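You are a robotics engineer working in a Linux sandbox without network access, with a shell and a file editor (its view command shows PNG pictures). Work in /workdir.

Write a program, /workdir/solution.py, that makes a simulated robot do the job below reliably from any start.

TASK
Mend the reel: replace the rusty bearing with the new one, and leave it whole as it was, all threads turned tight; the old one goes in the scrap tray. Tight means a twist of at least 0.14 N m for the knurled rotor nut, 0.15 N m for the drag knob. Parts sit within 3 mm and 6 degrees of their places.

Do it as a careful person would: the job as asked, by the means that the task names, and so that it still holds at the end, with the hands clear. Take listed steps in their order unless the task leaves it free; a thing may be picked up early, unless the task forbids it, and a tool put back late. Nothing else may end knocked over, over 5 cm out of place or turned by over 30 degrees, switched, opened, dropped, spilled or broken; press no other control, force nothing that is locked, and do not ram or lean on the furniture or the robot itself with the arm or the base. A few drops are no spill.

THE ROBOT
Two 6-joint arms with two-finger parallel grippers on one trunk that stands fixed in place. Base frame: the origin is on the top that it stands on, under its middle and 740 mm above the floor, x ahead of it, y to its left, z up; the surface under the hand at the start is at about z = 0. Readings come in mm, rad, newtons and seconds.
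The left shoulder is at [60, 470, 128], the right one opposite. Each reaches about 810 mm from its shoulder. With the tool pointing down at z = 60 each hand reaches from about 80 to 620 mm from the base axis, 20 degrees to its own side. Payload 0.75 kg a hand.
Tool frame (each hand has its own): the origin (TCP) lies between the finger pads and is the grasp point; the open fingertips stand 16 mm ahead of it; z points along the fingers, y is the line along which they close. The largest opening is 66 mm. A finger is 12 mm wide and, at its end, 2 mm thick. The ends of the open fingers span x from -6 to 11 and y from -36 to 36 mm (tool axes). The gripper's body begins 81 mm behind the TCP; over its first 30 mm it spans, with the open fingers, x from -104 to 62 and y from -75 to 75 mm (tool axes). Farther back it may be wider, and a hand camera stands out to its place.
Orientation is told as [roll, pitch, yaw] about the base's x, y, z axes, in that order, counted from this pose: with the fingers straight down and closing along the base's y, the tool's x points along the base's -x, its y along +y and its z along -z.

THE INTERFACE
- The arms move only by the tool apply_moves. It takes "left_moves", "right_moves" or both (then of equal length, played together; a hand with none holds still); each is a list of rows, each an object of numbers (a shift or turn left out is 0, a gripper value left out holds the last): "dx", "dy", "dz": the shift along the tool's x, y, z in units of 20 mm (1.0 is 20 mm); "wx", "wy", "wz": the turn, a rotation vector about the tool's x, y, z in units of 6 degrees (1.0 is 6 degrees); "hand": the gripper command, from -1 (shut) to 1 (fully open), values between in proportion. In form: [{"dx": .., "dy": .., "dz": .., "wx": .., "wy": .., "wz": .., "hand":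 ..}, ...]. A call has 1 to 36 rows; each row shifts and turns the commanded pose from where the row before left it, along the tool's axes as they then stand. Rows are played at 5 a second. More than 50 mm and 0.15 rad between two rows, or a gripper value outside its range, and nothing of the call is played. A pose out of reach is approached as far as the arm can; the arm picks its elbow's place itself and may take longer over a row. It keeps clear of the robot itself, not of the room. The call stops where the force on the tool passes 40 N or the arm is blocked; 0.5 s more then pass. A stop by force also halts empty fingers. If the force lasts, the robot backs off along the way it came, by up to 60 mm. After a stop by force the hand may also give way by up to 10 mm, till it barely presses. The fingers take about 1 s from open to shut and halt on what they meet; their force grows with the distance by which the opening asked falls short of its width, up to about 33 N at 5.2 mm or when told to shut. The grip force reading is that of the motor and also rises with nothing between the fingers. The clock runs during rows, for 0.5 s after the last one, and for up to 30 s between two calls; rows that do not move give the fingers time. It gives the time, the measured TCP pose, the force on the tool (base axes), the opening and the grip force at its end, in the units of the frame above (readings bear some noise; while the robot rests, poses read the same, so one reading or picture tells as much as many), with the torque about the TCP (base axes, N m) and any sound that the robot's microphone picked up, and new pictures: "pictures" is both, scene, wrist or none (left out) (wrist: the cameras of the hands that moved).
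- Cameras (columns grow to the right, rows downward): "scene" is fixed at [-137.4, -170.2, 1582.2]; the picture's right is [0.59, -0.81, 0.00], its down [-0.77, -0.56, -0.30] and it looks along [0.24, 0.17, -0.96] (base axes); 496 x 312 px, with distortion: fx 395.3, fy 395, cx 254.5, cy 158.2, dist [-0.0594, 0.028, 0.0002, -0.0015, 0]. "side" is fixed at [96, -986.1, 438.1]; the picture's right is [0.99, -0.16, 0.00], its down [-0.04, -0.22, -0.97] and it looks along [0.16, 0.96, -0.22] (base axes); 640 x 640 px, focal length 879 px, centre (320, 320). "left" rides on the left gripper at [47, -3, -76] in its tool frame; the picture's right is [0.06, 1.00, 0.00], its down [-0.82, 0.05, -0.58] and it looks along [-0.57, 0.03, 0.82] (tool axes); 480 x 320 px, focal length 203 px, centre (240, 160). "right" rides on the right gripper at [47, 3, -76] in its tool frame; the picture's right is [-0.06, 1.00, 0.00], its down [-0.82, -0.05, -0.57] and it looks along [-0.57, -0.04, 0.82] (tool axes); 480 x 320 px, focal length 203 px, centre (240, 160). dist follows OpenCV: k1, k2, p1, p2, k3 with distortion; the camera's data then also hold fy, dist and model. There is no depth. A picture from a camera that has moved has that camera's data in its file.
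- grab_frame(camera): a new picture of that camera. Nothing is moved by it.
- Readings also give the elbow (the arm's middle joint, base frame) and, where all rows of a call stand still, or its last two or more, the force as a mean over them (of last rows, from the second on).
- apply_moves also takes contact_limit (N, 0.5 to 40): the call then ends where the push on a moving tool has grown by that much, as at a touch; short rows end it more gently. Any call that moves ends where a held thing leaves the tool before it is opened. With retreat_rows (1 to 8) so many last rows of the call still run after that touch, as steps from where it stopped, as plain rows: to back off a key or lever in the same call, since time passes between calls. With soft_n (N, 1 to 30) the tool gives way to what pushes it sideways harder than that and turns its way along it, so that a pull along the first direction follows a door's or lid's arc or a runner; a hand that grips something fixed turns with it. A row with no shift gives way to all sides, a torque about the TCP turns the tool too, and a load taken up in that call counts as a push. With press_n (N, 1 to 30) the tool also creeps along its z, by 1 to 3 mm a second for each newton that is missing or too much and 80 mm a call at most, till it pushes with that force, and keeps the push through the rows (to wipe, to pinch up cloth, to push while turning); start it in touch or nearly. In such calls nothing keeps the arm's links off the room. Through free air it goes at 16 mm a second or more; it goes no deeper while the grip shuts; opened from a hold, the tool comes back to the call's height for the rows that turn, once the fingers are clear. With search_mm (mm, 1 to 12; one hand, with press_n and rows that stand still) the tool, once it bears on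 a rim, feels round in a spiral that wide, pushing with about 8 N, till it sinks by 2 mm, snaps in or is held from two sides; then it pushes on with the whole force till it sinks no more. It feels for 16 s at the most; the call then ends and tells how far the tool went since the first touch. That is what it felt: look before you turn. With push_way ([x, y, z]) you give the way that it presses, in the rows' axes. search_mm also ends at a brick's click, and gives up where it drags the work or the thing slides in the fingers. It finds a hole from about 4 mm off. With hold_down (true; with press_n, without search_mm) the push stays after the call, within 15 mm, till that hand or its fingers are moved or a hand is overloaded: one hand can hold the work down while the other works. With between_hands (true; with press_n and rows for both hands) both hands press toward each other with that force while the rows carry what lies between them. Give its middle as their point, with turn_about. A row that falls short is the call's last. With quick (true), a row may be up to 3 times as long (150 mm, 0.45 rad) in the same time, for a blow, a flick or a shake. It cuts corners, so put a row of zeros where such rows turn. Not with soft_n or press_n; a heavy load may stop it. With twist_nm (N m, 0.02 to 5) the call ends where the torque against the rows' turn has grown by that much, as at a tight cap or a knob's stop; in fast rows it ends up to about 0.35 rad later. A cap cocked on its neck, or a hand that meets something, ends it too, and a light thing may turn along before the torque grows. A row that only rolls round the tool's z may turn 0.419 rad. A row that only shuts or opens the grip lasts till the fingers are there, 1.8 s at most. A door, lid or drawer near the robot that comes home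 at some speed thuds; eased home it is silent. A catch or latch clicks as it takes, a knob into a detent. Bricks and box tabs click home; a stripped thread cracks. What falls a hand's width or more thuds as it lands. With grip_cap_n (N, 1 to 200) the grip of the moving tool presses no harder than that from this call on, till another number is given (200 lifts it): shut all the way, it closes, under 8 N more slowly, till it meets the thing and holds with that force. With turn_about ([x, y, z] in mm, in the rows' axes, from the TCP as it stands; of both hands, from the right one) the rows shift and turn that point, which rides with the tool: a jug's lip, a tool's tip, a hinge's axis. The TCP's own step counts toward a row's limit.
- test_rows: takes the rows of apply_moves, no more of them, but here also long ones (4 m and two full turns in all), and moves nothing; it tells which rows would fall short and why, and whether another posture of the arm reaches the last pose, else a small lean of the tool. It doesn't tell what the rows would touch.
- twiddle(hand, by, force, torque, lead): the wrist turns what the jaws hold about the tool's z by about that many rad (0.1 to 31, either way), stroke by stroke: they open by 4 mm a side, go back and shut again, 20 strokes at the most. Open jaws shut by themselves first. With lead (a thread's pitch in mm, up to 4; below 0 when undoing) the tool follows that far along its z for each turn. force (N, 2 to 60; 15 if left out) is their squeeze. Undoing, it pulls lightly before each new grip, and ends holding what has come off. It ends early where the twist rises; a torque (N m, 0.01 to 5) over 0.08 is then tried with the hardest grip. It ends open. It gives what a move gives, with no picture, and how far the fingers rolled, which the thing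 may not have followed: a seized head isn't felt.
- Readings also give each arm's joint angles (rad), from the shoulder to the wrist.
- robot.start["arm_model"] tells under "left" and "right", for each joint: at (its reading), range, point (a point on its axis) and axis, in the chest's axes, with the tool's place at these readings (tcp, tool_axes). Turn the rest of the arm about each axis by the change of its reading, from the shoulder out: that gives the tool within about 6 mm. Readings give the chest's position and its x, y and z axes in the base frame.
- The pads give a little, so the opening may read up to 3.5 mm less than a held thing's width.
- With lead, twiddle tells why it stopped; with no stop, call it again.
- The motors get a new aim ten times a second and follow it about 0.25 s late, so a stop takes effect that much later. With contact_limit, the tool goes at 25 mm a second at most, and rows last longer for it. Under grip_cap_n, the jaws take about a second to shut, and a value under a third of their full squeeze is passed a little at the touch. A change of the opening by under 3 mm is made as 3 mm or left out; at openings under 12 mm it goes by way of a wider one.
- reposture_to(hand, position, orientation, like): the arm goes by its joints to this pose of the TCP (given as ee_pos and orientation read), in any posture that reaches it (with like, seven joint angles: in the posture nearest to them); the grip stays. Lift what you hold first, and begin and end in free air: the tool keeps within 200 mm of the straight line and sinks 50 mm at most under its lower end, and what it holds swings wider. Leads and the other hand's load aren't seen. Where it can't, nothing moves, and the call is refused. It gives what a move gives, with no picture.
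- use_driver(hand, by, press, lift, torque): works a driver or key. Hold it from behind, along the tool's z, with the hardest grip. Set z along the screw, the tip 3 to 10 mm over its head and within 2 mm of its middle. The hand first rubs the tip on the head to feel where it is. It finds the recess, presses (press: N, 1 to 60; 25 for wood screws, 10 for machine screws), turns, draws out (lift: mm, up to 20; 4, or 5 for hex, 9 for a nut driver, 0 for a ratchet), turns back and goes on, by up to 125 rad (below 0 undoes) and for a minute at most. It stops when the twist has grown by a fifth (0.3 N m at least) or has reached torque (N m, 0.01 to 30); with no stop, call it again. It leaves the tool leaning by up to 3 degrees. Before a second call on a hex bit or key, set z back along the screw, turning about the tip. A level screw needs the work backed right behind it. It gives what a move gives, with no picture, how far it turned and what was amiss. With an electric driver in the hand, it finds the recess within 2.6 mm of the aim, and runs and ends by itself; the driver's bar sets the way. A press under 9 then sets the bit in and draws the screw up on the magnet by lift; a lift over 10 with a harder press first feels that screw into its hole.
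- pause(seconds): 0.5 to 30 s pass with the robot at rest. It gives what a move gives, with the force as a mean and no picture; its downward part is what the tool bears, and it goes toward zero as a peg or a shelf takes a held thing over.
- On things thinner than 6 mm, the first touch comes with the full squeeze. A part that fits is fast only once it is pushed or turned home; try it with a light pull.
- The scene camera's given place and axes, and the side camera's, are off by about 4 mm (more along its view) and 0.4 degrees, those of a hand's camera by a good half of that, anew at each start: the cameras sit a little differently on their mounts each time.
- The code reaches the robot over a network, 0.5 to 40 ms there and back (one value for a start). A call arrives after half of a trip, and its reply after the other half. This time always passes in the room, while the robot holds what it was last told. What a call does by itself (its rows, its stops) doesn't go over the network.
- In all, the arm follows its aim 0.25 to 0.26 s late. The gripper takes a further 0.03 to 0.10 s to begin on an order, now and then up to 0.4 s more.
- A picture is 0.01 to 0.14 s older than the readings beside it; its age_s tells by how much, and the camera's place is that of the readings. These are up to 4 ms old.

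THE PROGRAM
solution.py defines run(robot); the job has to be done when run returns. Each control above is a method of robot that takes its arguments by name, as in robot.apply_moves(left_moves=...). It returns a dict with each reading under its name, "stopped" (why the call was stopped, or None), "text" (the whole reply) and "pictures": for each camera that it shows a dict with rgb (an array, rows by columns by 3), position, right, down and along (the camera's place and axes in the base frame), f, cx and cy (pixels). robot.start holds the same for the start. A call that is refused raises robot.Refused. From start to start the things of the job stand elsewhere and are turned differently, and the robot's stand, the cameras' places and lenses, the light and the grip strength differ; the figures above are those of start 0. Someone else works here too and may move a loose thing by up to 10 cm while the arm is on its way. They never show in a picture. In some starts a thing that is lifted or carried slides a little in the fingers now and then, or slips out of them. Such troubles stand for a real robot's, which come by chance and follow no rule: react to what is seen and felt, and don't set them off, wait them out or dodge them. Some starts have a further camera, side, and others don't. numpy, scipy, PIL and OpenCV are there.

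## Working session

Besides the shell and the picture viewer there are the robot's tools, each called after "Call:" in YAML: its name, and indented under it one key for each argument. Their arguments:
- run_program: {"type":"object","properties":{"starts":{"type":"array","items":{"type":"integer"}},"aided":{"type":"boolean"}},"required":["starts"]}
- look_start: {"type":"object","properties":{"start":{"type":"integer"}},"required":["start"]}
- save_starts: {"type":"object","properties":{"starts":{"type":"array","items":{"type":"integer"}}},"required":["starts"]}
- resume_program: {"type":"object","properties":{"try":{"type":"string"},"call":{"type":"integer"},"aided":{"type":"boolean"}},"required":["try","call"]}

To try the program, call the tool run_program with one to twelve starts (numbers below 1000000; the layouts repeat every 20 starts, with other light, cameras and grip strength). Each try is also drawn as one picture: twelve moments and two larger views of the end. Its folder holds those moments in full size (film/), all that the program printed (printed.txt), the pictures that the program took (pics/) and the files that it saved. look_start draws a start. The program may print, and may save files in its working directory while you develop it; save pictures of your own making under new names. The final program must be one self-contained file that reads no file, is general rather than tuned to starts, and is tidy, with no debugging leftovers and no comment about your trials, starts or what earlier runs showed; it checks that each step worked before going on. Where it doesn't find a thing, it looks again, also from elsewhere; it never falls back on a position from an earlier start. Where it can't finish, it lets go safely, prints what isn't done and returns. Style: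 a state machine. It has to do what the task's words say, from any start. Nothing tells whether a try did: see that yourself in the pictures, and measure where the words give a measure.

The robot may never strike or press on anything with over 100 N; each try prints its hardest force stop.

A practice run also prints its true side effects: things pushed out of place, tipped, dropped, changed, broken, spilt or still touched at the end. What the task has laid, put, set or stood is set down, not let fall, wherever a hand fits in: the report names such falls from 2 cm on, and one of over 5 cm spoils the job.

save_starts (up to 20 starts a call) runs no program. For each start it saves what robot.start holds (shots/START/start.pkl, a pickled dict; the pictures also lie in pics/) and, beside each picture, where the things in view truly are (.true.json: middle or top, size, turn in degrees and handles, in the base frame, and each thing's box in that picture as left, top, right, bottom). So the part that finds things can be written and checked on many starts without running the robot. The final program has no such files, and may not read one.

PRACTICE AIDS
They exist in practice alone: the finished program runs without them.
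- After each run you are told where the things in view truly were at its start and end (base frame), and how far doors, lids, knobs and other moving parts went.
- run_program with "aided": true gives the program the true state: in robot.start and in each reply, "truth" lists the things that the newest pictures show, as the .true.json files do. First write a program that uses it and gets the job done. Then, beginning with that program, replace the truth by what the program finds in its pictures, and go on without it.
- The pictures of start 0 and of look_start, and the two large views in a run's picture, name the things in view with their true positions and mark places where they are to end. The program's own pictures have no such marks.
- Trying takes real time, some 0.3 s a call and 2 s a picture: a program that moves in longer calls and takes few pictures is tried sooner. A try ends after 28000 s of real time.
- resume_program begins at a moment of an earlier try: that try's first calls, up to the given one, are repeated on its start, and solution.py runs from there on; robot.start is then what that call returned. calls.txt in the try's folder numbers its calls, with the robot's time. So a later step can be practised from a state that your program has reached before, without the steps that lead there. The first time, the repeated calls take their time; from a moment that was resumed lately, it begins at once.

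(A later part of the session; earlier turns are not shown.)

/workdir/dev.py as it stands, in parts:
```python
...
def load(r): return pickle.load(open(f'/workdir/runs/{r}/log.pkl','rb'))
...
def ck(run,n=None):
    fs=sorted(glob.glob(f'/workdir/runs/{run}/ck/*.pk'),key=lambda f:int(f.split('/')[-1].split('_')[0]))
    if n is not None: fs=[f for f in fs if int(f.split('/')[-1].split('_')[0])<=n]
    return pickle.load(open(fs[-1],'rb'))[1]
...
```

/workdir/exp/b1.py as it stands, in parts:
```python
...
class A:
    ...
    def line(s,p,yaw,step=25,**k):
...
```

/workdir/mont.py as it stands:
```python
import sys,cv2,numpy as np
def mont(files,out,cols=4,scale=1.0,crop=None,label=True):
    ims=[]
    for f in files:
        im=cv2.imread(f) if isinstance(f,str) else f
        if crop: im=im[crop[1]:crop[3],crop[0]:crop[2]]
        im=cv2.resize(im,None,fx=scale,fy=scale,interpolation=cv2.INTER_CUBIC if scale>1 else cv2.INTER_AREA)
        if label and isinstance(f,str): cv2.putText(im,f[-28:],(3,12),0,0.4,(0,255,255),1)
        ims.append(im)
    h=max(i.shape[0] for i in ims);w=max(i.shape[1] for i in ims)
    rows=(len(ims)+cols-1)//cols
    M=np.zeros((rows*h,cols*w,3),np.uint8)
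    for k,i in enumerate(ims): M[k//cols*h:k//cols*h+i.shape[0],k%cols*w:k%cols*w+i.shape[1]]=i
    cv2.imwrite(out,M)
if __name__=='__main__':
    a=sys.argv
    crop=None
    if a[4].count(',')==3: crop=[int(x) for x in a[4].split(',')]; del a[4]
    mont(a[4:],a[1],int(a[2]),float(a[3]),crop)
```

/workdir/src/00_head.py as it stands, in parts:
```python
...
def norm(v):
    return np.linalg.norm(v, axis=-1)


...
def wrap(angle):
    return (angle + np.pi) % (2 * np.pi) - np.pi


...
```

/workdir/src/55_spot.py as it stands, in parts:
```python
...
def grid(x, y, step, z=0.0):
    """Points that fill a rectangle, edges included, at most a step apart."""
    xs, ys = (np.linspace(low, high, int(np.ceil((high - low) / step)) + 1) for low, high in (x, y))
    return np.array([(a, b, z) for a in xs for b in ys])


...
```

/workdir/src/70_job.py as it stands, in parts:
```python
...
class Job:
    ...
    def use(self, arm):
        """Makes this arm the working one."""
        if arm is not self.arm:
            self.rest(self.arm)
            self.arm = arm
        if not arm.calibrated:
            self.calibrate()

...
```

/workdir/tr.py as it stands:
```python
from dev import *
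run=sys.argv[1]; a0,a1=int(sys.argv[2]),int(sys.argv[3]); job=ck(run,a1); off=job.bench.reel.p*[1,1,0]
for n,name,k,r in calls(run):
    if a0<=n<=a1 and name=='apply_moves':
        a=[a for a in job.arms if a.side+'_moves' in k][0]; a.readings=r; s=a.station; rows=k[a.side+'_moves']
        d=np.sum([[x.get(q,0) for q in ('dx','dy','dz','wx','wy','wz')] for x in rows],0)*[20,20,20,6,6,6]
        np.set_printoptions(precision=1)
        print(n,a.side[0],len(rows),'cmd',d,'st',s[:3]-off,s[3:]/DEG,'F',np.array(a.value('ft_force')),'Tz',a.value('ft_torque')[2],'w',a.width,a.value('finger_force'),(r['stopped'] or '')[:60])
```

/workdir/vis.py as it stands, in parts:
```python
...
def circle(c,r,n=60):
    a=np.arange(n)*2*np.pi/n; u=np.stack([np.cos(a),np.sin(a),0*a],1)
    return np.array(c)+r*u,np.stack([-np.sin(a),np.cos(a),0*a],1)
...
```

```bash
cd /workdir; python tr.py 017_start1 176 197; echo; cat runs/017_start7/detail.txt | cut -c1-200 | grep -v "reel sup" | tail -150
```

```text
176 l 14 cmd [   0.    0.    0.    0.    0. -300.] st [  0.1  -0.6 205.3] [78.9  0. ] F [-1.3  7.4 -0.7] Tz -0.02 w 38.7 22.7 
177 l 1 cmd [0 0 0 0 0 0] st [ -0.   -0.8 205.2] [79.3  0.1] F [-1.7  2.7 -0.9] Tz 0.01 w 54.6 0.2 
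178 l 14 cmd [  0.    0.    0.    0.    0.  299.9] st [  0.3  -1.4 205.1] [-219.7    0.1] F [-1.2  5.  -2. ] Tz -0.03 w 54.6 0.1 
179 l 1 cmd [-5.7 -3.2 -9.6 -0.5  1.1  0.1] st [ -0.1  -0.6 206.1] [-220.5    0.1] F [ 1.4 -5.9  1.8] Tz 0.02 w 54.6 0.1 
180 l 1 cmd [0 0 0 0 0 0] st [  0.1   0.5 206.3] [-220.4   -0.1] F [ 2.3 -7.   0.1] Tz 0.01 w 38.7 23.0 
181 l 14 cmd [   0.    0.    0.    0.    0. -300.] st [  0.1   0.6 207.2] [78.9 -0.3] F [ 2.  -6.1  1.3] Tz -0.01 w 38.7 22.5 
182 l 1 cmd [ 5.2 -3.3  5.4 -0.7 -1.   0. ] st [  0.1   0.4 207.4] [79.4  0.1] F [-1.1  5.5  0.3] Tz 0.02 w 38.7 21.7 
183 l 1 cmd [ 0.1 -0.2 -2.7  0.   0.1  0.6] st [  0.2   0.1 207.5] [79.3  0.8] F [-2.9  8.1 -2.4] Tz 0.01 w 38.7 22.4 
184 l 1 cmd [ -2.4   0.8 -16.8   1.5   2.1  -0.1] st [  0.2  -0.2 207.3] [79.2  0.8] F [ -1.    2.6 -10.3] Tz 0.01 w 38.7 22.2 
185 l 1 cmd [-0.8  0.4 16.7 -1.6 -2.3 -0.5] st [  0.3  -0.1 207.4] [79.4  0.8] F [ 1.1 -2.2 -0.2] Tz -0.02 w 38.7 21.9 
186 l 1 cmd [0 0 0 0 0 0] st [  0.3  -0.1 207.5] [79.4  0.8] F [ 0.9 -1.   0.1] Tz 0.0 w 54.6 0.1 
187 l 14 cmd [  0.    0.    0.    0.    0.  299.9] st [  1.   -0.3 208. ] [-219.6    0.7] F [ 0.3 -0.6  0.5] Tz 0.0 w 54.6 0.0 
188 l 1 cmd [-3.2 -0.9 -3.7 -0.7  1.5  0.1] st [ -0.   -0.  207.6] [-220.5   -0.2] F [ 0.9 -4.9  1.2] Tz 0.0 w 54.6 0.2 
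189 l 1 cmd [0 0 0 0 0 0] st [  0.2   0.2 207.5] [-220.5   -0.3] F [ 2.8 -6.8  2.1] Tz -0.02 w 39.0 22.5 
190 l 14 cmd [   0.    0.    0.    0.    0. -300.] st [ -0.    0.1 208.3] [78.6 -0.4] F [ 1.6 -6.4  0. ] Tz -0.03 w 38.7 22.3 
191 l 1 cmd [ 5.  -3.2  4.9 -0.8 -1.1  0. ] st [  0.2  -0.1 208.5] [79.3  0.3] F [-1.6  8.9  0.4] Tz -0.02 w 38.7 22.7 
192 l 1 cmd [ -3.4   1.5 -16.    1.2   1.6   0.7] st [  0.2   0.1 209.7] [79.   0.5] F [ -1.9   4.  -20.3] Tz 0.03 w 39.0 23.0 
193 l 1 cmd [-0.1 -0.  -2.2 -0.  -0.  -0. ] st [ -0.    0.3 211.2] [79.   0.5] F [  0.2   2.8 -20.2] Tz 0.04 w 39.0 22.8 
194 l 1 cmd [-0.1 -0.  -2.2 -0.  -0.  -0. ] st [ -0.    0.4 213.2] [78.9  0.6] F [ -0.7   3.5 -20.4] Tz 0.01 w 39.0 23.1 
195 l 1 cmd [0 0 0 0 0 0] st [ -0.    0.4 213.2] [78.9  0.6] F [ -1.2   2.  -18.7] Tz 0.05 w 38.7 31.7 
196 l 1 cmd [ 0.1 -0.3 -3.5 -0.   0.  -0. ] st [  0.2   0.3 214.4] [79.   0.5] F [ -1.1   4.2 -27.2] Tz 0.01 w 38.7 32.7 
197 l 1 cmd [-0.3 -0.  -7.6 -0.   0.  -0.1] st [  0.1   0.5 218.7] [78.9  1. ] F [ -0.5   4.4 -28.7] Tz 0.01 w 38.4 31.6 

  #261 drag pack sup 0.99 n 85 [-0.2  0.1  1. ] [-0. -0.  0.] 
#261 t=314 choose drag pack
#261 t=314 take_off spool
  #266 spool sup 0.84 n 68 [ 1.   0.1 -0.6] [-0.4 -1.3  0. ] 
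#281 t=336 lift_off spool
  #294 held spool sup 0.96 n 64 [ 0.5  0.1 -0.5] [-0.1 -0.5  0. ] ('held', array([ 0.8, -0.1, 45.3]), np.float64(-0.4))
#294 t=346 deliver spool
#294 t=346 put_down spool
  #304 down [ 0.4 -1.2 -2.1 -0.  -0.  -0. ] | st [-130.    90.7   43.2] [-0.6 -0.2] F [ 0.8  1.5 -0.6] Tz 0.04 w 57.3 32.7
  #308 spool sup 0.84 n 68 [-0.   0.5 -0.5] [ 0.1 -0.3 -0. ] 
#308 t=362 choose spool
#308 t=362 take_off rotor nut
  #313 rotor nut sup 0.93 n 75 [-0.3 -0.2  2.2] [-0.2  0.   0. ] 
#323 t=378 unscrew rotor nut
PROBE out f 33.0 Tz [-20, -26, -27, -12, -20, -18, -23, -23, -24, -27, -24, -28, -24, -25] lag [-2, -8, -14, -4, -6, -12, -7, -6, -10, -11, -7, -13, -8, -11] yaw -47.5 [ -2.2   2.5 155.4]
PROBE in8 f 5.7 Tz [11, 11, 19, 19, 23, 4, 7, 10, 12, 18, 17, 13, 12, -1] lag [26, 26, 27, 31, 28, 20, 27, 22, 27, 30, 33, 22, 22, 16] yaw -115.8 [  2.    1.8 157.7]
PROBE in8 f 8.0 Tz [7, 4, 2, 5, 12, 9, 12, 9, 9, 12, 13, 17] lag [23, 19, 14, 23, 25, 21, 22, 24, 25, 20, 24, 22] yaw -133.4 [  1.6   0.4 157.2]
PROBE in15 f 15.9 Tz [10, 19, 18, 20, 22, 21, 23, 26, 27, 25, 28, 25] lag [12, 24, 24, 28, 28, 32, 33, 30, 33, 31, 24, 29] yaw -76.6 [  0.6  -0.6 158.2]
PROBE in22 f 19.2 Tz [18, 13, 12, 14, 1, 2, 11, 14, 15, 19, 22, 24] lag [25, 26, 21, 25, 12, 16, 22, 25, 29, 27, 24, 25] yaw -76.9 [  0.6  -0.  158.4]
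PROBE out f 33.0 Tz [-24, -26, -27, -27, -26, -21, -18, -22, -16, -10, -14, -6, -7, -13] lag [-7, -11, -11, -12, -15, -14, -8, -10, -8, -6, -7, 0, -8, -11] yaw -46.9 [  1.1  -1.1 159.7]
PROBE in full f 33.0 Tz [20, 44, 51, 44, 36, 32, 31, 31, 21, 20, 19, 10, 7, 4] lag [22, 40, 45, 40, 46, 35, 37, 35, 20, 31, 28, 25, 21, 19] yaw -73.2 [  0.8  -0.7 160.6]
  #447 stroke 0 | st [  1.2   1.1 156.6] [77.5  0.2] F [ 0.  -0.6  6.3] Tz -0.06 w 26.2 33.1
  #456 stroke 1 | st [  0.9   0.5 158.8] [77.4  0.4] F [-1.   5.7  0.6] Tz -0.1 w 26.2 22.1
  #462 stroke 2 | st [  0.7   0.1 160.2] [77.6  0.1] F [-1.8  7.5  1.4] Tz -0.06 w 26.2 22.0
  #467 stroke 3 | st [  0.9   0.7 162.9] [77.5  0.1] F [-1.9  0.9 -0.7] Tz -0.01 w 26.4 22.4
  #473 stroke 4 | st [  0.7  -0.1 161.5] [77.5  0.1] F [ 0.3  1.  11.4] Tz -0.08 w 26.2 21.9
  #478 stroke 5 | st [  0.8   0.4 164.7] [77.8 -0.1] F [ 0.8 -1.1 -1.7] Tz -0.02 w 26.2 21.9
  #483 stroke 6 | st [  1.    0.4 162. ] [77.8  0.1] F [-0.2  1.2  5.1] Tz -0.02 w 26.2 21.5
  #492 stroke 7 | st [  1.3   0.3 163.8] [77.8  0.4] F [-2.4  6.   5.4] Tz -0.03 w 26.4 21.4
#497 t=572 lift_off rotor nut
  #509 held rotor nut sup 0.94 n 65 [-0.2 -0.1 -0.4] [ 0.1 -1.2  0. ] ('held', array([ 1.5,  0.1, 38.8]), np.float64(-0.8))
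#509 t=584 deliver rotor nut
#509 t=584 put_down rotor nut
  #519 down [ 0.8 -1.3 -0.2 -0.  -0.  -2.4] | st [125.2 106.2  38.6] [-0.  -0.7] F [ 3.9 -4.3  0.3] Tz 0.01 w 26.2 32.1
  #523 rotor nut sup 0.88 n 71 [-0.1  0.5  1. ] [-0. -0.  0.] 
#523 t=601 choose rotor nut
#523 t=601 take_off rotor
  #528 rotor sup 0.80 n 118 [-0.3 -0.3  1. ] [ 0.2 -0.2 -0.2] 
#543 t=623 lift_off rotor
  #561 held rotor sup 0.85 n 113 [ 0.6 -0.6 -0.5] [ 0.1 -0.1  0.5] ('held', array([ 1.7, -0.1, 28.9]), np.float64(-0.1))
#561 t=636 deliver rotor
#561 t=636 put_down rotor
  #572 down [ 0.1 -2.7 -0.7 -0.  -0.   0. ] | st [-82.  184.4  28.2] [-0.3 -0. ] F [ 0.9 -2.7 -0.5] Tz -0.02 w 55.4 33.0
  #576 rotor sup 0.74 n 110 [-0.3  0.5  0.7] [ 0.  -0.1 -0.2] 
#576 t=654 choose rotor
#576 t=654 take_off rusty bearing
  #581 rusty bearing sup 0.86 n 89 [ 0.3 -0.1  1. ] [ 0.4 -0.4  0. ] 
#591 t=672 lift_off rusty bearing
  #608 held rusty bearing sup 0.98 n 81 [ 1.  -0.1 -0.5] [ 0.1 -1.4  0. ] ('held', array([ 0.2, -0.1, 23. ]), np.float64(-1.4))
#608 t=684 deliver rusty bearing
#608 t=684 put_down rusty bearing
  #618 down [-0.8 -1.  -1.3 -0.   0.   0.3] | st [-99.6 -99.6  21.7] [15.1 -1.7] F [-0.6  2.6 -2.6] Tz 0.01 w 26.9 32.5
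  #622 rusty bearing sup 1.00 n 102 [-0.6  1.2  0.4] [ 0.1 -0.2 -0. ] 
#622 t=701 choose rusty bearing
#622 t=701 pick_up rusty bearing
  #622 grasp right [100.8 -50.3  23.9   0.3   0. ] 15.380120967779874 | st [-99.3 -97.4  90.7] [14.7 -1.6] F [ 0.1  2.1 -3.5] Tz 0.01 w 43.8 0.1
  #635 rusty bearing sup 0.98 n 100 [-1.3  0.1  1.2] [-0.  -0.1 -0. ] 
  #637 rusty bearing sup 0.98 n 100 [-0.1 -0.1 -0.2] [ 0.  -0.2  0. ] 
  #650 held rusty bearing sup 0.99 n 83 [ 0.7  0.2 -0.1] [ 0.4 -1.3 -0. ] ('held', array([ 0.7, -0. , 24.7]), np.float64(-1.3))
#650 t=745 deliver rusty bearing
#650 t=745 scrap rusty bearing
  #652 tray sup 0.88 n 50 [ 0.6 -1.7  0.9] [-0.2 -0.  -0.1] 
  #662 down [ 2.5  1.4 -0.8  0.  -0.   0.8] | st [ -35.2 -228.9   28.8] [30.7 -0.7] F [-1.2 -2.  -0.7] Tz 0.01 w 26.9 33.5
  #666 rusty bearing sup 0.99 n 102 [ 0.1 -0.6 -0.8] [ 0.1 -0.1 -0. ] 
#666 t=763 choose rusty bearing
#666 t=763 pick_up new bearing
  #666 grasp left [214.8 -62.8  23.5  -0.5   0. ] 18.758507601364688 | st [ -38.3 -231.2   94.6] [31.5 -1.2] F [ 0.5  0.  -2.2] Tz 0.0 w 43.8 0.0
  #670 new bearing sup 0.95 n 97 [ 0.1 -0.4 -0.9] [ 0.  0. -0.] 
  #672 new bearing sup 0.92 n 94 [ 0.4 -0.4 -0.6] [ 0.1  0.  -0. ] 
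  #689 held new bearing sup 0.87 n 72 [-0.3 -0.  -0.2] [0.6 1.1 0. ] ('held', array([ 1.1, -0.1, 21.7]), np.float64(1.0))
#689 t=791 deliver new bearing
#689 t=791 slide_on new bearing
  #691 held new bearing sup 0.98 n 81 [ 0.  -0.  -0.2] [-0.   0.4 -0. ] ('held', array([ 1.1, -0.1, 21.9]), np.float64(1.3))
  #734 slide 0 [ 1.1 -0.5 -2.1] | st [  1.6  -0.2 114.8] [-0.2  1.5] F [ 2.7 -3.2 16.8] Tz 0.04 w 26.9 32.6
  #739 new bearing sup 0.78 n 80 [ 0.4  0.2 -0.2] [-0.3 -0.3 -0. ] 
#739 t=834 choose new bearing
#739 t=834 pick_up rotor
  #739 grasp left [117.9 232.7  28.7  -0.    0. ] 23.92470112702844 | st [ -0.7   0.8 221.9] [-0.  -0.2] F [ 3.4 -7.6  2.9] Tz 0.04 w 43.8 0.1
  #742 rotor sup 0.74 n 110 [ 0.3  0.2 -0.1] [ 0.  -0.   0.2] 
  #744 rotor sup 0.79 n 117 [ 0.2 -0.4  0. ] [ 0.2 -0.1  0.4] 
  #758 held rotor sup 0.83 n 110 [ 0.3 -0.1 -0.1] [-0.2 -0.2 -0.4] ('held', array([ 0.8, -0.1, 28.4]), np.float64(-0.0))
#758 t=854 deliver rotor
#758 t=854 slide_on rotor
  #760 held rotor sup 0.82 n 108 [ 0.2 -0.  -0.2] [-0.1 -0.3 -0.1] ('held', array([ 0.6, -0.1, 28.6]), np.float64(-0.3))
  #803 slide 0 [ 0.5  0.1 -0.5] | st [  1.2   0.5 118.1] [ 0.1 -0.3] F [ 0.8 -3.1 16. ] Tz -0.03 w 55.4 32.7
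  #808 rotor sup 0.72 n 106 [-0.   0.3  0.9] [ 0.2 -0.2 -0.3] 
#808 t=897 choose rotor
#808 t=897 pick_up rotor nut
  #808 grasp left [323.8 154.8  40.   -0.    0. ] 16.574367407216187 | st [ -0.5  -0.9 222.6] [-0.4  0.1] F [-2.   6.4 -3.1] Tz 0.02 w 65.9 0.1
  #811 rotor nut sup 0.88 n 72 [ 0.2 -0.3  0.1] [-0.1 -0.1 -0. ] 
  #813 rotor nut sup 0.88 n 76 [ 0.2  0.1 -0.4] [ 0.  -0.1  0. ] 
  #826 held rotor nut sup 1.00 n 72 [ 0.3 -0.1 -0.5] [ 0.  -0.4  0. ] ('held', array([-0. , -0.1, 38. ]), np.float64(-0.3))
#826 t=916 deliver rotor nut
#826 t=916 slide_on rotor nut
  #828 held rotor nut sup 1.00 n 70 [-0.  -0.  -0.1] [-0.1  0.1  0. ] ('held', array([ 0. , -0.2, 38.1]), np.float64(-0.3))
  #856 slide 0 [ 0.4 -0.7  5.9] | st [  0.5  -0.2 163. ] [-0.  -0.1] F [ 1.6 -1.1 17.4] Tz -0.02 w 26.1 33.2
#856 t=943 screw_on rotor nut
  #857 screw 0 False | st [  0.8  -0.3 161.9] [-221.    -0.6] F [ 0.8 -2.2 15.8] Tz 0.07 w 26.1 32.8
  #866 screw 1 False | st [  1.   -0.5 162.3] [-220.5   -0.6] F [ 1.6 -5.8 -7.4] Tz -0.01 w 26.6 12.4
  #872 screw 2 False | st [  0.5  -0.1 161.6] [-220.9   -0.5] F [ 3.  -5.3 -1.6] Tz 0.02 w 26.6 12.5
  #881 screw 3 False | st [ -0.3   0.3 163.1] [-221.     0.5] F [-2.3  9.8  5. ] Tz 0.03 w 26.6 12.4
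  #888 screw 4 False | st [  0.5   0.1 162. ] [-221.    -0.2] F [ 1.7 -4.1  7.8] Tz 0.02 w 26.6 13.1
  #898 screw 5 False | st [  0.5  -0.2 159.6] [-220.9   -0.1] F [1.  0.8 4.1] Tz 0.04 w 26.6 12.7
  #904 screw 6 False | st [  1.2  -0.5 162. ] [-220.9    0.2] F [-0.7  3.5  2.7] Tz 0.05 w 26.4 16.1
  #912 screw 7 True | st [-12.7  -4.3 158.5] [-163.8    1.6] F [-2.1 -2.3 -0.9] Tz -0.05 w 24.5 14.2
  #916 rotor nut sup 0.81 n 66 [-0.1 -0.1  2.5] [-0.  0. -0.] 
#916 t=1042 choose rotor nut
#916 t=1042 pick_up spool
  #916 grasp left [ 70.9 139.   43.5  -0.    0. ] 22.300267275528 | st [  0.5   3.9 229.5] [-0.4  0.2] F [ 0.5 -2.1  0.2] Tz -0.04 w 43.4 0.0
  #919 spool sup 0.97 n 78 [ 0.9  0.3 -0.1] [ 0.1 -0.5 -0. ] 
  #921 spool sup 0.86 n 69 [ 0.7 -0.2 -0.2] [ 0.  -0.2 -0. ] 
  #936 held spool sup 0.99 n 67 [-1.1  0.1  0.4] [-0.1 -0.3  0. ] ('held', array([ 2.8,  0.1, 44.8]), np.float64(-0.2))
#936 t=1063 deliver spool
#936 t=1063 slide_on spool
  #938 held spool sup 0.99 n 67 [-0.3  0.   0.1] [-0.   0.4 -0. ] ('held', array([ 3.1,  0.2, 44.8]), np.float64(0.2))
  #970 slide 0 [ 0.1 -0.7 -0.2] | st [  2.8  -0.6 170.5] [-0.2  0.4] F [ 0.4 -1.7 13.3] Tz 0.01 w 57.3 33.1
  #975 spool sup 0.86 n 69 [ 0.9 -0.5 -0.9] [ 0.1 -1.4  0. ] 
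#975 t=1096 choose spool
#975 t=1096 pick_up drag pack
  #975 grasp left [196.7 186.3  20.5  -0.    0. ] 15.086763429442975 | st [  0.9  -0.  224.5] [-0.4  0.1] F [-2.6  6.4 -3.4] Tz -0.03 w 65.9 0.0
  #978 drag pack sup 0.95 n 82 [ 0.5 -0.2 -0.1] [-0.  0. -0.] 
  #980 drag pack sup 0.98 n 84 [ 0.5 -0.2 -0.3] [-0.1  0.1  0. ] 
  #990 held drag pack sup 0.94 n 64 [ 0.3 -0.1 -0.5] [ 0.  -2.2  0. ] ('held', array([-0.2, -0.1, 19. ]), np.float64(-2.3))
#990 t=1114 deliver drag pack
#990 t=1114 slide_on drag pack
  #992 held drag pack sup 0.91 n 62 [-0.   0.  -0.4] [-0.  3. -0.] ('held', array([-0.2, -0.1, 19.4]), np.float64(0.7))
  #1008 slide 0 [ 0.6  0.  -0.8] | st [  0.1   0.2 190.6] [-0.2  1. ] F [-0.2 -2.8 11.1] Tz 0.0 w 30.7 33.3
  #1013 drag pack sup 0.95 n 81 [ 0.1  0.4 -1. ] [-0.5  0.5 -0. ] 
#1013 t=1135 choose drag pack
#1013 t=1135 pick_up drag knob
  #1013 grasp left [259.7 170.1  18.2  -0.    0. ] 15.485147604082556 | st [ -0.2  -0.3 224.1] [-0.4 -0.1] F [-2.2  7.  -3.3] Tz 0.06 w 47.8 0.1
  #1016 drag knob sup 0.74 n 53 [ 0.7 -0.9  1.1] [ 0. -0. -0.] 
  #1018 drag knob sup 0.76 n 53 [ 0.3  0.2 -0.3] [0.  0.1 0. ] 
  #1033 held drag knob sup 0.83 n 45 [ 0.4 -0.1 -1.7] [ 0.1  1.  -0. ] ('held', array([-0.9, -0.1, 18. ]), np.float64(1.0))
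#1033 t=1157 deliver drag knob
#1033 t=1157 slide_on drag knob
  #1035 held drag knob sup 0.78 n 42 [-0.2 -0.   0.2] [-0.   0.5 -0. ] ('held', array([-0.7, -0.1, 17.9]), np.float64(1.4))
  #1049 slide 0 [ 0.2 -0.4  5.2] | st [ -1.   -0.2 207. ] [-0.1  1.8] F [ 0.2 -2.1 15.7] Tz -0.07 w 38.2 32.9
#1049 t=1172 screw_on drag knob
  #1050 screw 0 False | st [  1.1  -0.9 205.3] [-220.2   -1.7] F [ 2.  -2.8  7.9] Tz 0.03 w 38.2 32.9
  #1060 screw 1 False | st [ -0.5   0.8 211.5] [-220.9    0.4] F [-3.3 11.2 -0.4] Tz 0.04 w 38.9 16.3
  #1067 screw 2 False | st [  0.4   0.2 205.4] [-221.3   -0.3] F [ 0.3 -0.3  3.4] Tz 0.02 w 38.6 12.6
  #1074 screw 3 False | st [  0.4   0.2 205.8] [-220.6    0.1] F [-0.6  7.3  0.2] Tz 0.06 w 38.7 13.2
  #1081 screw 4 False | st [  0.5  -0.2 205. ] [-220.6   -0.1] F [ 1.  -0.2  4. ] Tz 0.02 w 38.9 12.4
  #1090 screw 5 False | st [ -0.4   1.  201.4] [-221.5    0.2] F [ 1.6  0.8 13.3] Tz 0.06 w 38.6 15.7
  #1098 screw 6 False | st [  0.3   0.2 202.1] [-220.4   -0.5] F [ 2.  -4.  -3.5] Tz 0.03 w 38.7 12.1
  #1104 screw 7 True | st [  0.3   0.9 201.4] [-63.4   0.3] F [-0.2  1.5  0.4] Tz -0.14 w 39.0 12.8
  #1108 drag knob sup 0.77 n 55 [ 0.3  0.  -0.8] [ 0.1 -0.1  0. ] 
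#1108 t=1265 choose drag knob
#1108 t=1265 withdraw drag knob
```

```bash
cd /workdir; grep -H "STOP" runs/01*/printed.txt | cut -c1-420 | head -20; ls runs/016_start0 runs/015_start0; cat runs/017_start7/calls.txt | tail -3
```

```text
runs/015_start0/printed.txt:  #725 STOP stopped in row 10 (left hand): the torque grew by the amount asked; the commanded pose is now the measured one ['stopped in row 10 (left hand): the torque grew by the amount asked; the commanded pose is now the measured one']
runs/017_start7/printed.txt:  #912 STOP stopped in row 12 (left hand): the torque grew by the amount asked; the commanded pose is now the measured one ['stopped in row 12 (left hand): the torque grew by the amount asked; the commanded pose is now the measured one']
runs/017_start7/printed.txt:  #1104 STOP stopped in row 9 (left hand): the torque grew by the amount asked; the commanded pose is now the measured one ['stopped in row 9 (left hand): the torque grew by the amount asked; the commanded pose is now the measured one']
runs/015_start0:
calls.txt
ck
detail.txt
film
film.png
log.pk
o
pics
printed.txt
solution.py

runs/016_start0:
calls.txt
detail.txt
film
film.png
log.pk
printed.txt
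solution.py
1107 1263.9 s apply_moves
1108 1264.6 s apply_moves
1109 1269.5 s apply_moves
```

View /workdir/runs/017_start7/film.png

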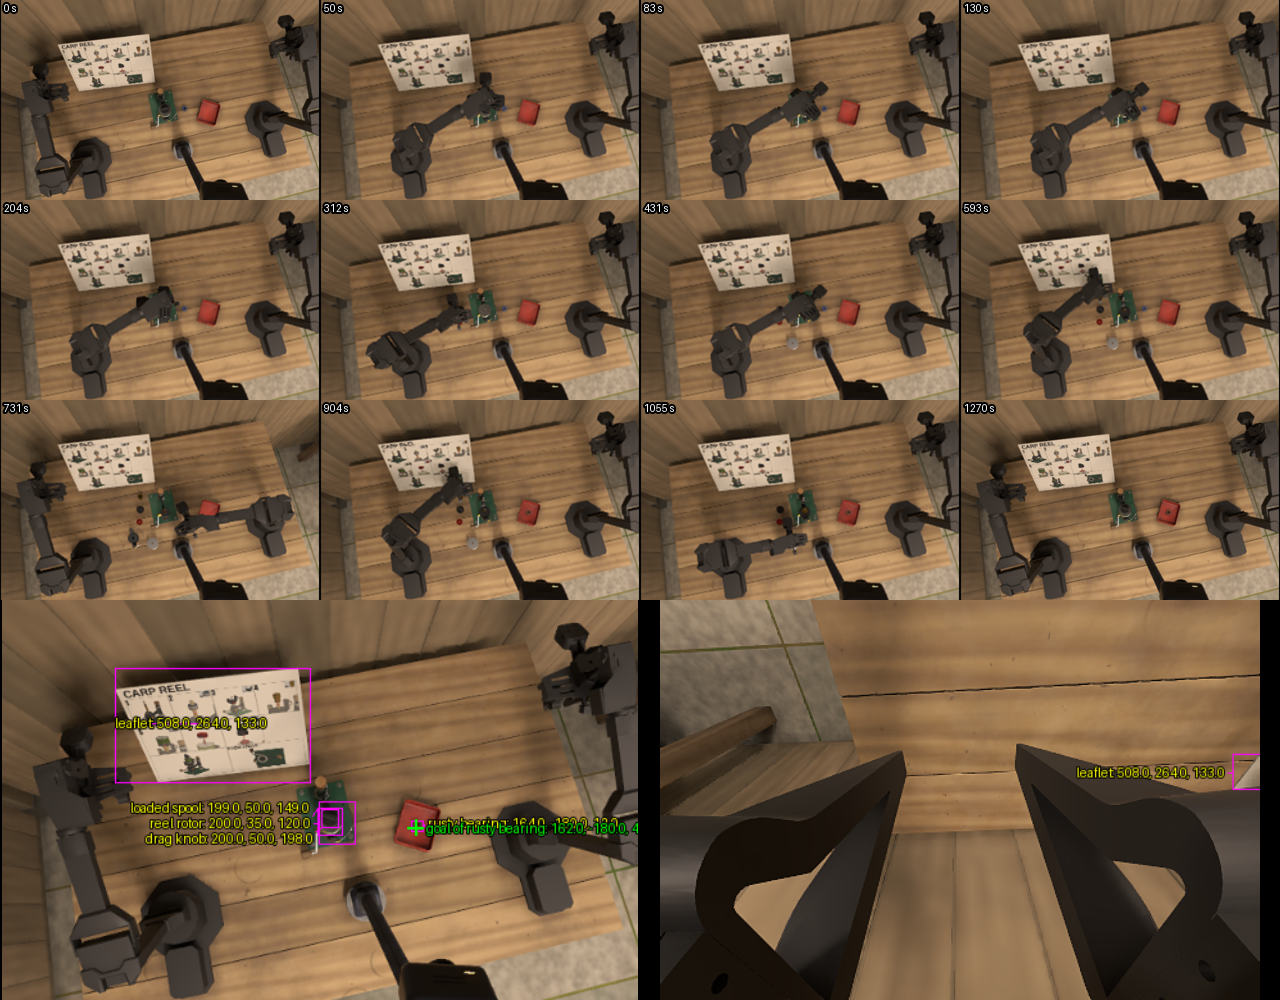

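```bash
cd /workdir; python tr.py 017_start7 1046 1106; python tr.py 017_start7 896 914
```

```text
1046 l 1 cmd [-0.2 -0.2  2.7  0.  -0.  -0. ] st [ -0.9   0.4 211.5] [0.  1.3] F [ 2.5 -8.1  2.5] Tz -0.04 w 38.2 33.2 
1047 l 1 cmd [ 1.1 -0.4  3.  -0.2 -0.5  0.4] st [ -0.6   0.7 209.8] [0.  1.7] F [ 1.6 -5.1  1.4] Tz -0.01 w 38.2 32.9 
1048 l 1 cmd [-0.8 -2.4 18.4 -1.9  0.7  0. ] st [ -1.1  -0.2 207. ] [-0.1  1.9] F [0.  1.2 5.5] Tz 0.0 w 38.2 33.1 
1049 l 1 cmd [-0.7  0.1  4.1  0.   0.6 -0.3] st [ -1.   -0.2 207. ] [-0.1  1.8] F [ 0.2 -2.1 15.7] Tz -0.07 w 38.2 32.9 
1050 l 10 cmd [  0.    0.    0.    0.    0.  221.5] st [  1.1  -0.9 205.3] [-220.2   -1.7] F [ 2.  -2.8  7.9] Tz 0.03 w 38.2 32.9 
1051 l 1 cmd [0 0 0 0 0 0] st [  0.2  -0.8 200.6] [-221.    -1.2] F [ 0.6 -0.6  0.4] Tz 0.04 w 55.4 0.0 
1052 l 14 cmd [   0.     0.     0.     0.     0.  -299.4] st [ -0.4  -0.3 198. ] [77.4  0.7] F [-0.5  0.8  0.6] Tz -0.01 w 55.4 0.1 
1053 l 1 cmd [ -1.4  -0.1 -28.1   0.1   2.8  -0.6] st [  0.6  -0.7 207.7] [78.6 -0.2] F [-0.8  1.1 -2.8] Tz -0.02 w 55.4 0.0 
1054 l 1 cmd [-0.2  0.1 -0.  -0.  -0.1  0. ] st [  0.7  -0.8 209. ] [78.8 -0.2] F [-0.1  0.8 -2.7] Tz -0.01 w 55.4 0.0 
1055 l 1 cmd [-1.9  4.2  6.  -0.6 -1.   0.3] st [ -0.4   0.6 209.4] [78.6 -0.3] F [ 2.2 -5.7  1.1] Tz -0.04 w 55.4 0.0 
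1056 l 1 cmd [ 2.3 -2.  17.  -1.2 -1.9 -0.1] st [ -0.9   0.3 204.1] [78.6  0.5] F [-1.   1.8 -1. ] Tz 0.01 w 55.4 0.0 
1057 l 1 cmd [ -1.4  -1.5 -23.3   1.8   2.9  -0.3] st [  0.2   1.5 210.2] [78.8 -0.1] F [ 0.7 -2.5 -0.6] Tz -0.01 w 55.4 0.1 
1058 l 1 cmd [0 0 0 0 0 0] st [  0.6   1.6 212.4] [78.9 -0.5] F [-0.9 -0.4 -4.2] Tz -0.02 w 38.9 16.0 
1059 l 1 cmd [ 2.5 -1.  13.2 -0.7 -2.   0.3] st [  0.7   1.4 212.4] [78.8  0.3] F [-3.1  9.   0.1] Tz 0.05 w 38.9 15.6 
1060 l 14 cmd [  0.    0.    0.    0.    0.  300.3] st [ -0.5   0.8 211.5] [-220.9    0.4] F [-3.3 11.2 -0.4] Tz 0.04 w 38.9 16.3 
1061 l 1 cmd [0 0 0 0 0 0] st [  0.   -0.8 211.5] [-221.7   -0. ] F [-1.8  1.8  0.1] Tz -0.02 w 54.9 0.0 
1062 l 14 cmd [   0.     0.     0.     0.     0.  -300.1] st [  0.2  -1.2 211.3] [77.9  0.2] F [-1.8  4.  -2.5] Tz -0.02 w 54.9 0.2 
1063 l 1 cmd [-3.8  1.8 -5.1  0.3  1.4 -0.4] st [  0.   -0.8 206.5] [78.5  0.2] F [ 1.8 -6.5  2.3] Tz 0.02 w 54.9 0.1 
1064 l 1 cmd [-0.7  0.3 -0.2 -0.  -0.  -0. ] st [  0.2  -0.  206.3] [78.6 -0.3] F [ 2.1 -7.5  2.6] Tz -0.02 w 54.9 0.0 
1065 l 1 cmd [0 0 0 0 0 0] st [  0.5   0.2 206.5] [78.9 -0.3] F [ 2.5 -6.6  1.9] Tz 0.04 w 38.6 12.5 
1066 l 1 cmd [ 1.3 -0.6 16.9 -0.8 -2.2  0.6] st [  0.5   0.2 206.3] [78.7 -0.2] F [ 0.8 -2.9  5. ] Tz 0.02 w 38.6 12.6 
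1067 l 14 cmd [  0.    0.    0.    0.    0.  300.2] st [  0.4   0.2 205.4] [-221.3   -0.3] F [ 0.3 -0.3  3.4] Tz 0.02 w 38.6 12.6 
1068 l 1 cmd [0 0 0 0 0 0] st [  0.3   0.2 204.2] [-221.9   -0.1] F [ 0.3 -1.   2.4] Tz 0.01 w 55.5 0.1 
1069 l 14 cmd [   0.     0.     0.     0.     0.  -300.3] st [ -0.5   1.2 201.6] [77.5  0.7] F [ 0.9 -1.7  1.8] Tz -0.03 w 55.5 0.1 
1070 l 1 cmd [  1.1  -0.7 -22.1   1.3   3.1  -0.4] st [  0.8  -1.5 206.3] [78.3 -0.3] F [-0.4  0.9 -3. ] Tz 0.02 w 55.5 0.1 
1071 l 1 cmd [-2.2  4.1  5.4 -0.6 -0.9  0.3] st [  0.2   0.3 206.5] [78.3 -0.3] F [ 2.5 -6.9  1.8] Tz -0.04 w 55.5 0.1 
1072 l 1 cmd [0 0 0 0 0 0] st [  0.6   0.4 206.3] [78.4 -0.4] F [ 3.4 -6.2  0.7] Tz -0.04 w 38.7 12.9 
1073 l 1 cmd [ 3.7 -2.5 11.8 -0.8 -1.2 -0. ] st [  0.7   0.4 206.2] [78.4 -0.2] F [-1.4  7.9 -1.2] Tz -0.02 w 38.7 13.0 
1074 l 14 cmd [  0.   0.   0.   0.   0. 300.] st [  0.4   0.2 205.8] [-220.6    0.1] F [-0.6  7.3  0.2] Tz 0.06 w 38.7 13.2 
1075 l 1 cmd [0 0 0 0 0 0] st [ -0.7  -0.1 205.7] [-221.4    0.1] F [-0.2  1.7 -0.7] Tz 0.01 w 54.7 0.0 
1076 l 14 cmd [   0.     0.     0.     0.     0.  -299.8] st [ -2.4  -1.3 204.8] [77.3  0.1] F [-1.  -1.2  0.2] Tz -0.05 w 54.7 0.1 
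1077 l 1 cmd [ -4.5   0.2 -10.7   0.8   1.3  -0.5] st [ -0.1  -0.9 204.8] [78.5 -0. ] F [ 1.3 -4.6  0.9] Tz -0.04 w 54.7 0.0 
1078 l 1 cmd [-0.1  0.8 -0.2  0.5 -0.3  0.3] st [  0.2  -0.7 205.6] [78.5 -0. ] F [ 3.2 -7.3  2.1] Tz -0.03 w 54.7 0.0 
1079 l 1 cmd [0 0 0 0 0 0] st [  0.4  -0.1 206.2] [78.5 -0.1] F [ 2.5 -5.  -0.3] Tz 0.0 w 39.0 13.2 
1080 l 1 cmd [ 0.9 -1.7 16.3 -1.6 -1.6 -0.4] st [  0.6  -0.  206.1] [78.5 -0.2] F [ 1.1 -2.4  9.5] Tz 0.02 w 39.0 12.2 
1081 l 14 cmd [  0.    0.    0.    0.    0.  300.1] st [  0.5  -0.2 205. ] [-220.6   -0.1] F [ 1.  -0.2  4. ] Tz 0.02 w 38.9 12.4 
1082 l 1 cmd [0 0 0 0 0 0] st [  0.6  -0.4 203.7] [-220.9    0.1] F [0.3 0.3 0.9] Tz 0.02 w 54.9 0.2 
1083 l 14 cmd [   0.     0.     0.     0.     0.  -299.3] st [  0.3   0.8 201.7] [77.3  0.2] F [ 0.1 -1.1  1.3] Tz 0.0 w 54.9 0.0 
1084 l 1 cmd [  0.8   1.  -21.    2.1   2.3  -0.4] st [ -1.2   0.8 205.5] [78.3 -0. ] F [ 0.1  0.2 -2.1] Tz -0.01 w 54.9 0.0 
1085 l 1 cmd [ 0.8 -4.  15.7 -1.  -1.7 -0.4] st [  0.    0.3 206.6] [78.4 -0.2] F [-2.5  4.2 -1.3] Tz -0.01 w 54.9 0.0 
1086 l 1 cmd [ 1.2  1.3  1.8 -0.6  0.1 -0. ] st [  0.   -1.7 203. ] [78.7  0.1] F [-2.6  5.6 -2.5] Tz -0.02 w 54.9 0.0 
1087 l 1 cmd [ -5.8   3.9 -10.8   0.5   0.9   0.4] st [  0.1  -0.  202.8] [78.4  0.1] F [ 1.7 -7.   1.1] Tz 0.0 w 54.9 0.0 
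1088 l 1 cmd [0 0 0 0 0 0] st [  0.8   1.5 202.8] [78.6  0.1] F [ 3.5 -7.4  3. ] Tz 0.0 w 38.7 12.6 
1089 l 1 cmd [ 3.7  0.1 18.8 -1.  -1.6  0.3] st [  0.9   1.5 202.7] [78.6 -0. ] F [ 1.8  2.4 13.7] Tz 0.07 w 38.7 12.2 
1090 l 14 cmd [  0.    0.    0.    0.    0.  300.2] st [ -0.4   1.  201.4] [-221.5    0.2] F [ 1.6  0.8 13.3] Tz 0.06 w 38.6 15.7 
1091 l 1 cmd [0 0 0 0 0 0] st [ -0.4   1.1 201.4] [-221.7    0.2] F [-0.6  1.6 -1.5] Tz 0.0 w 54.6 0.1 
1092 l 14 cmd [   0.     0.     0.     0.     0.  -300.1] st [ -2.1  -0.9 197.2] [77.3  0.2] F [ 0.4 -0.6  0.6] Tz 0.02 w 54.6 0.2 
1093 l 1 cmd [ -3.4  -2.3 -24.5   1.9   1.9  -0.7] st [  1.    1.6 204.3] [78.5  0.1] F [-0.9  1.3 -3.6] Tz 0.01 w 54.6 0.0 
1094 l 1 cmd [ 4.7  2.  16.2 -1.6 -1.5  0.3] st [ -0.8   1.  204.5] [78.4 -0.1] F [-0.6  5.4 -1.7] Tz 0.03 w 54.6 0.1 
1095 l 1 cmd [-0.6 -1.7  1.   0.4 -0.4 -0. ] st [  0.4   0.5 202.1] [78.4  0.3] F [-3.4  6.4 -2.7] Tz -0.01 w 54.6 0.1 
1096 l 1 cmd [0 0 0 0 0 0] st [  0.8   0.2 202.1] [78.4  0.4] F [-0.7  5.   0.7] Tz -0.03 w 38.7 11.9 
1097 l 1 cmd [-4.5  2.1 -7.1  0.4  1.6 -0.3] st [  0.7   0.4 202.2] [78.6 -0.3] F [ 2.  -7.6  5. ] Tz 0.01 w 38.7 12.3 
1098 l 14 cmd [  0.    0.    0.    0.    0.  300.2] st [  0.3   0.2 202.1] [-220.4   -0.5] F [ 2.  -4.  -3.5] Tz 0.03 w 38.7 12.1 
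1099 l 1 cmd [0 0 0 0 0 0] st [  0.3   0.3 202.1] [-221.4   -0.5] F [ 0.7 -4.1  1.3] Tz -0.01 w 54.7 0.0 
1100 l 14 cmd [   0.     0.     0.     0.     0.  -299.9] st [  0.3   1.4 202.5] [78.1 -0.4] F [ 0.6 -2.9 -0.1] Tz 0.02 w 54.7 0.1 
1101 l 1 cmd [ 4.4 -2.   7.6 -0.4 -1.5 -0. ] st [ -0.5  -0.5 202. ] [78.5  0.2] F [-1.9  5.5 -2.3] Tz -0.01 w 54.7 0.2 
1102 l 1 cmd [0 0 0 0 0 0] st [  0.3  -0.8 202.1] [78.5  0.4] F [-1.2  7.2 -0.5] Tz 0.01 w 39.0 12.4 
1103 l 1 cmd [-4.7  2.  -7.5  0.4  1.5 -0.3] st [  0.3  -0.7 202.1] [78.7 -0.3] F [ 4.1 -9.2  4.7] Tz -0.02 w 39.0 12.7 
1104 l 14 cmd [  0.    0.    0.    0.    0.  300.3] st [  0.3   0.9 201.4] [-63.4   0.3] F [-0.2  1.5  0.4] Tz -0.14 w 39.0 12.8 stopped in row 9 (left hand): the torque grew by the amount 
1105 l 1 cmd [0 0 0 0 0 0] st [  0.3   1.  201.5] [-62.4   0.2] F [-1.   1.3  0.1] Tz 0.0 w 55.0 0.1 
1106 l 6 cmd [ -2.9  -4.5 -37.9  -0.1   1.    0.6] st [ -2.2  -2.2 241.3] [-62.8  -0.5] F [-1.7  5.  -2.4] Tz 0.0 w 55.0 0.0 
896 l 1 cmd [0 0 0 0 0 0] st [  0.8   0.3 161.5] [78.6 -0.2] F [ 2.2 -5.1  0. ] Tz 0.01 w 26.6 12.5 
897 l 1 cmd [ 0.6  1.9 18.7 -1.3 -2.1  0.3] st [  0.9   0.2 161. ] [78.6 -0.3] F [ 0.6 -2.7 15. ] Tz 0.04 w 26.7 13.5 
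898 l 14 cmd [  0.    0.    0.    0.    0.  300.2] st [  0.5  -0.2 159.6] [-220.9   -0.1] F [1.  0.8 4.1] Tz 0.04 w 26.6 12.7 
899 l 1 cmd [0 0 0 0 0 0] st [  0.5  -0.2 159.7] [-221.2   -0.1] F [ 0.   0.5 -1.1] Tz -0.03 w 43.5 0.1 
900 l 14 cmd [   0.     0.     0.     0.     0.  -299.7] st [ -1.8   1.  154.9] [77.2  0.7] F [0.  0.6 1. ] Tz 0.02 w 43.5 0.0 
901 l 1 cmd [  2.5  -3.6 -24.4   1.9   3.1  -0.7] st [ -0.2   0.1 160.9] [78.3 -0.1] F [-0.8  0.9 -2.7] Tz -0.02 w 43.5 0.1 
902 l 1 cmd [0 0 0 0 0 0] st [  0.6  -0.1 163.1] [78.5 -0.4] F [ 0.3  0.6 -5.8] Tz 0.01 w 26.6 16.1 
903 l 1 cmd [-0.4  2.5 17.1 -1.5 -2.4  0.2] st [  0.8  -0.2 162.9] [78.6 -0.1] F [-0.2  5.2  1.3] Tz 0.0 w 26.4 16.0 
904 l 14 cmd [  0.    0.    0.    0.    0.  300.2] st [  1.2  -0.5 162. ] [-220.9    0.2] F [-0.7  3.5  2.7] Tz 0.05 w 26.4 16.1 
905 l 1 cmd [0 0 0 0 0 0] st [  0.1  -1.2 162. ] [-221.6    0.1] F [-0.6  1.9  1.2] Tz 0.0 w 43.4 0.2 
906 l 14 cmd [   0.    0.    0.    0.    0. -300.] st [ -0.5  -1.8 160.6] [77.5  0.1] F [-1.   1.8 -0.6] Tz -0.01 w 43.4 0.1 
907 l 1 cmd [-4.2 -0.  -8.8  0.9  1.4 -0.5] st [  1.4   0.4 157.2] [78.6  0.1] F [ 3.2 -6.4  1.4] Tz 0.0 w 43.4 0.2 
908 l 1 cmd [ 6.2 -0.4 -7.7  0.7  1.2  0.4] st [  0.4  -1.8 159.9] [78.5 -0.3] F [ 0.1  1.4 -2.7] Tz -0.02 w 43.4 0.2 
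909 l 1 cmd [-8.   2.   6.5 -1.  -1.7 -0.4] st [ -0.    0.3 159.6] [78.7  0.1] F [ 2.3 -5.9  0.6] Tz -0.01 w 43.4 0.0 
910 l 1 cmd [0 0 0 0 0 0] st [  1.    2.3 159.2] [78.7  0.1] F [ 3.  -8.6  1.8] Tz 0.04 w 26.6 12.2 
911 l 1 cmd [ 8.  -2.9 12.6 -0.2 -0.2  0.2] st [  1.2   2.3 159.1] [78.7  0.1] F [-2.  12.6  3.2] Tz 0.03 w 26.6 12.7 
912 l 14 cmd [  0.    0.    0.    0.    0.  300.3] st [-12.7  -4.3 158.5] [-163.8    1.6] F [-2.1 -2.3 -0.9] Tz -0.05 w 24.5 14.2 stopped in row 12 (left hand): the torque grew by the amount
913 l 1 cmd [0 0 0 0 0 0] st [-11.7  -4.1 158.3] [-163.5    1.2] F [ 0.   0.3 -0.5] Tz -0.03 w 43.4 0.1 
914 l 8 cmd [ 12.3   2.9 -66.9  -0.8   1.2   0.6] st [  2.6   0.7 227.6] [-163.3    0.3] F [-2.3  6.9 -2.7] Tz 0.0 w 43.4 0.0 
```

```bash
cd /workdir; cat > f1.py <<'E'
from dev import *
import matplotlib; matplotlib.use('Agg'); import matplotlib.pyplot as plt
def recs(run):
    out=[]
    with open(f'runs/{run}/fr.pk','rb') as f:
        while True:
            try: out.append(pickle.load(f))
            except Exception: return out
R=[r for r in recs(sys.argv[1]) if r['w'] is not None and r['side']=='left']
job=ck(sys.argv[1]); L=job.arms[0].linkage
fig,ax=plt.subplots(2,3,figsize=(15,9))
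for j in range(6):
    a=ax.flat[j]
    for s,c in((1,'r'),(-1,'b')):
        S=[r for r in R if r['w'][j]==s]
        x=[norm((r['s'][:3]-L.shoulder)[:2]) for r in S]
        big=np.array([norm((r['s']-r['s0'])[:3])>15 for r in S])
        y=np.array([1000*wrap(r['lag'][j]) for r in S])
        a.scatter(np.array(x)[big],y[big],c=c,s=25,marker='x'); a.scatter(np.array(x)[~big],y[~big],c=c,s=5)
    a.set_title('j%d'%j); a.grid()
plt.tight_layout(); plt.savefig('v/fr.png',dpi=80)
E
python f1.py 017_start7
```

```text
Traceback (most recent call last):
  File "/workdir/f1.py", line 2, in <module>
    import matplotlib; matplotlib.use('Agg'); import matplotlib.pyplot as plt
    ^^^^^^^^^^^^^^^^^
ModuleNotFoundError: No module named 'matplotlib'
```

```bash
cd /workdir; cat > f1.py <<'E'
from dev import *
def recs(run):
    out=[]
    with open(f'runs/{run}/fr.pk','rb') as f:
        while True:
            try: out.append(pickle.load(f))
            except Exception: return out
R=[r for r in recs(sys.argv[1]) if r['w'] is not None and r['side']=='left']
job=ck(sys.argv[1]); L=job.arms[0].linkage
im=np.full((800,1350,3),255,np.uint8)
for j in range(6):
    ox,oy=450*(j%3),400*(j//3); sc=5 if j in(1,2) else 12
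    for v in range(-40,41,10):
        if abs(v*sc)<200: cv2.line(im,(ox,oy+200-v*sc),(ox+440,oy+200-v*sc),(210,210,210)); cv2.putText(im,str(v),(ox,oy+200-v*sc),0,.4,(0,0,0))
    for x in range(200,601,100): cv2.putText(im,str(x),(ox+x-180,oy+395),0,.4,(0,0,0))
    for s,c in((1,(0,0,255)),(-1,(255,0,0))):
        for r in R:
            if r['w'][j]!=s: continue
            x=norm((r['s'][:3]-L.shoulder)[:2]); y=1000*wrap(r['lag'][j]); big=norm((r['s']-r['s0'])[:3])>15
            cv2.circle(im,(int(ox+x-170),int(oy+200-np.clip(y*sc,-195,195))),4 if big else 1,c,1)
    cv2.putText(im,'j%d'%j,(ox+200,oy+20),0,.7,(0,0,0))
cv2.imwrite('v/fr.png',im)
E
python f1.py 017_start7
```

```text
(no output)
```

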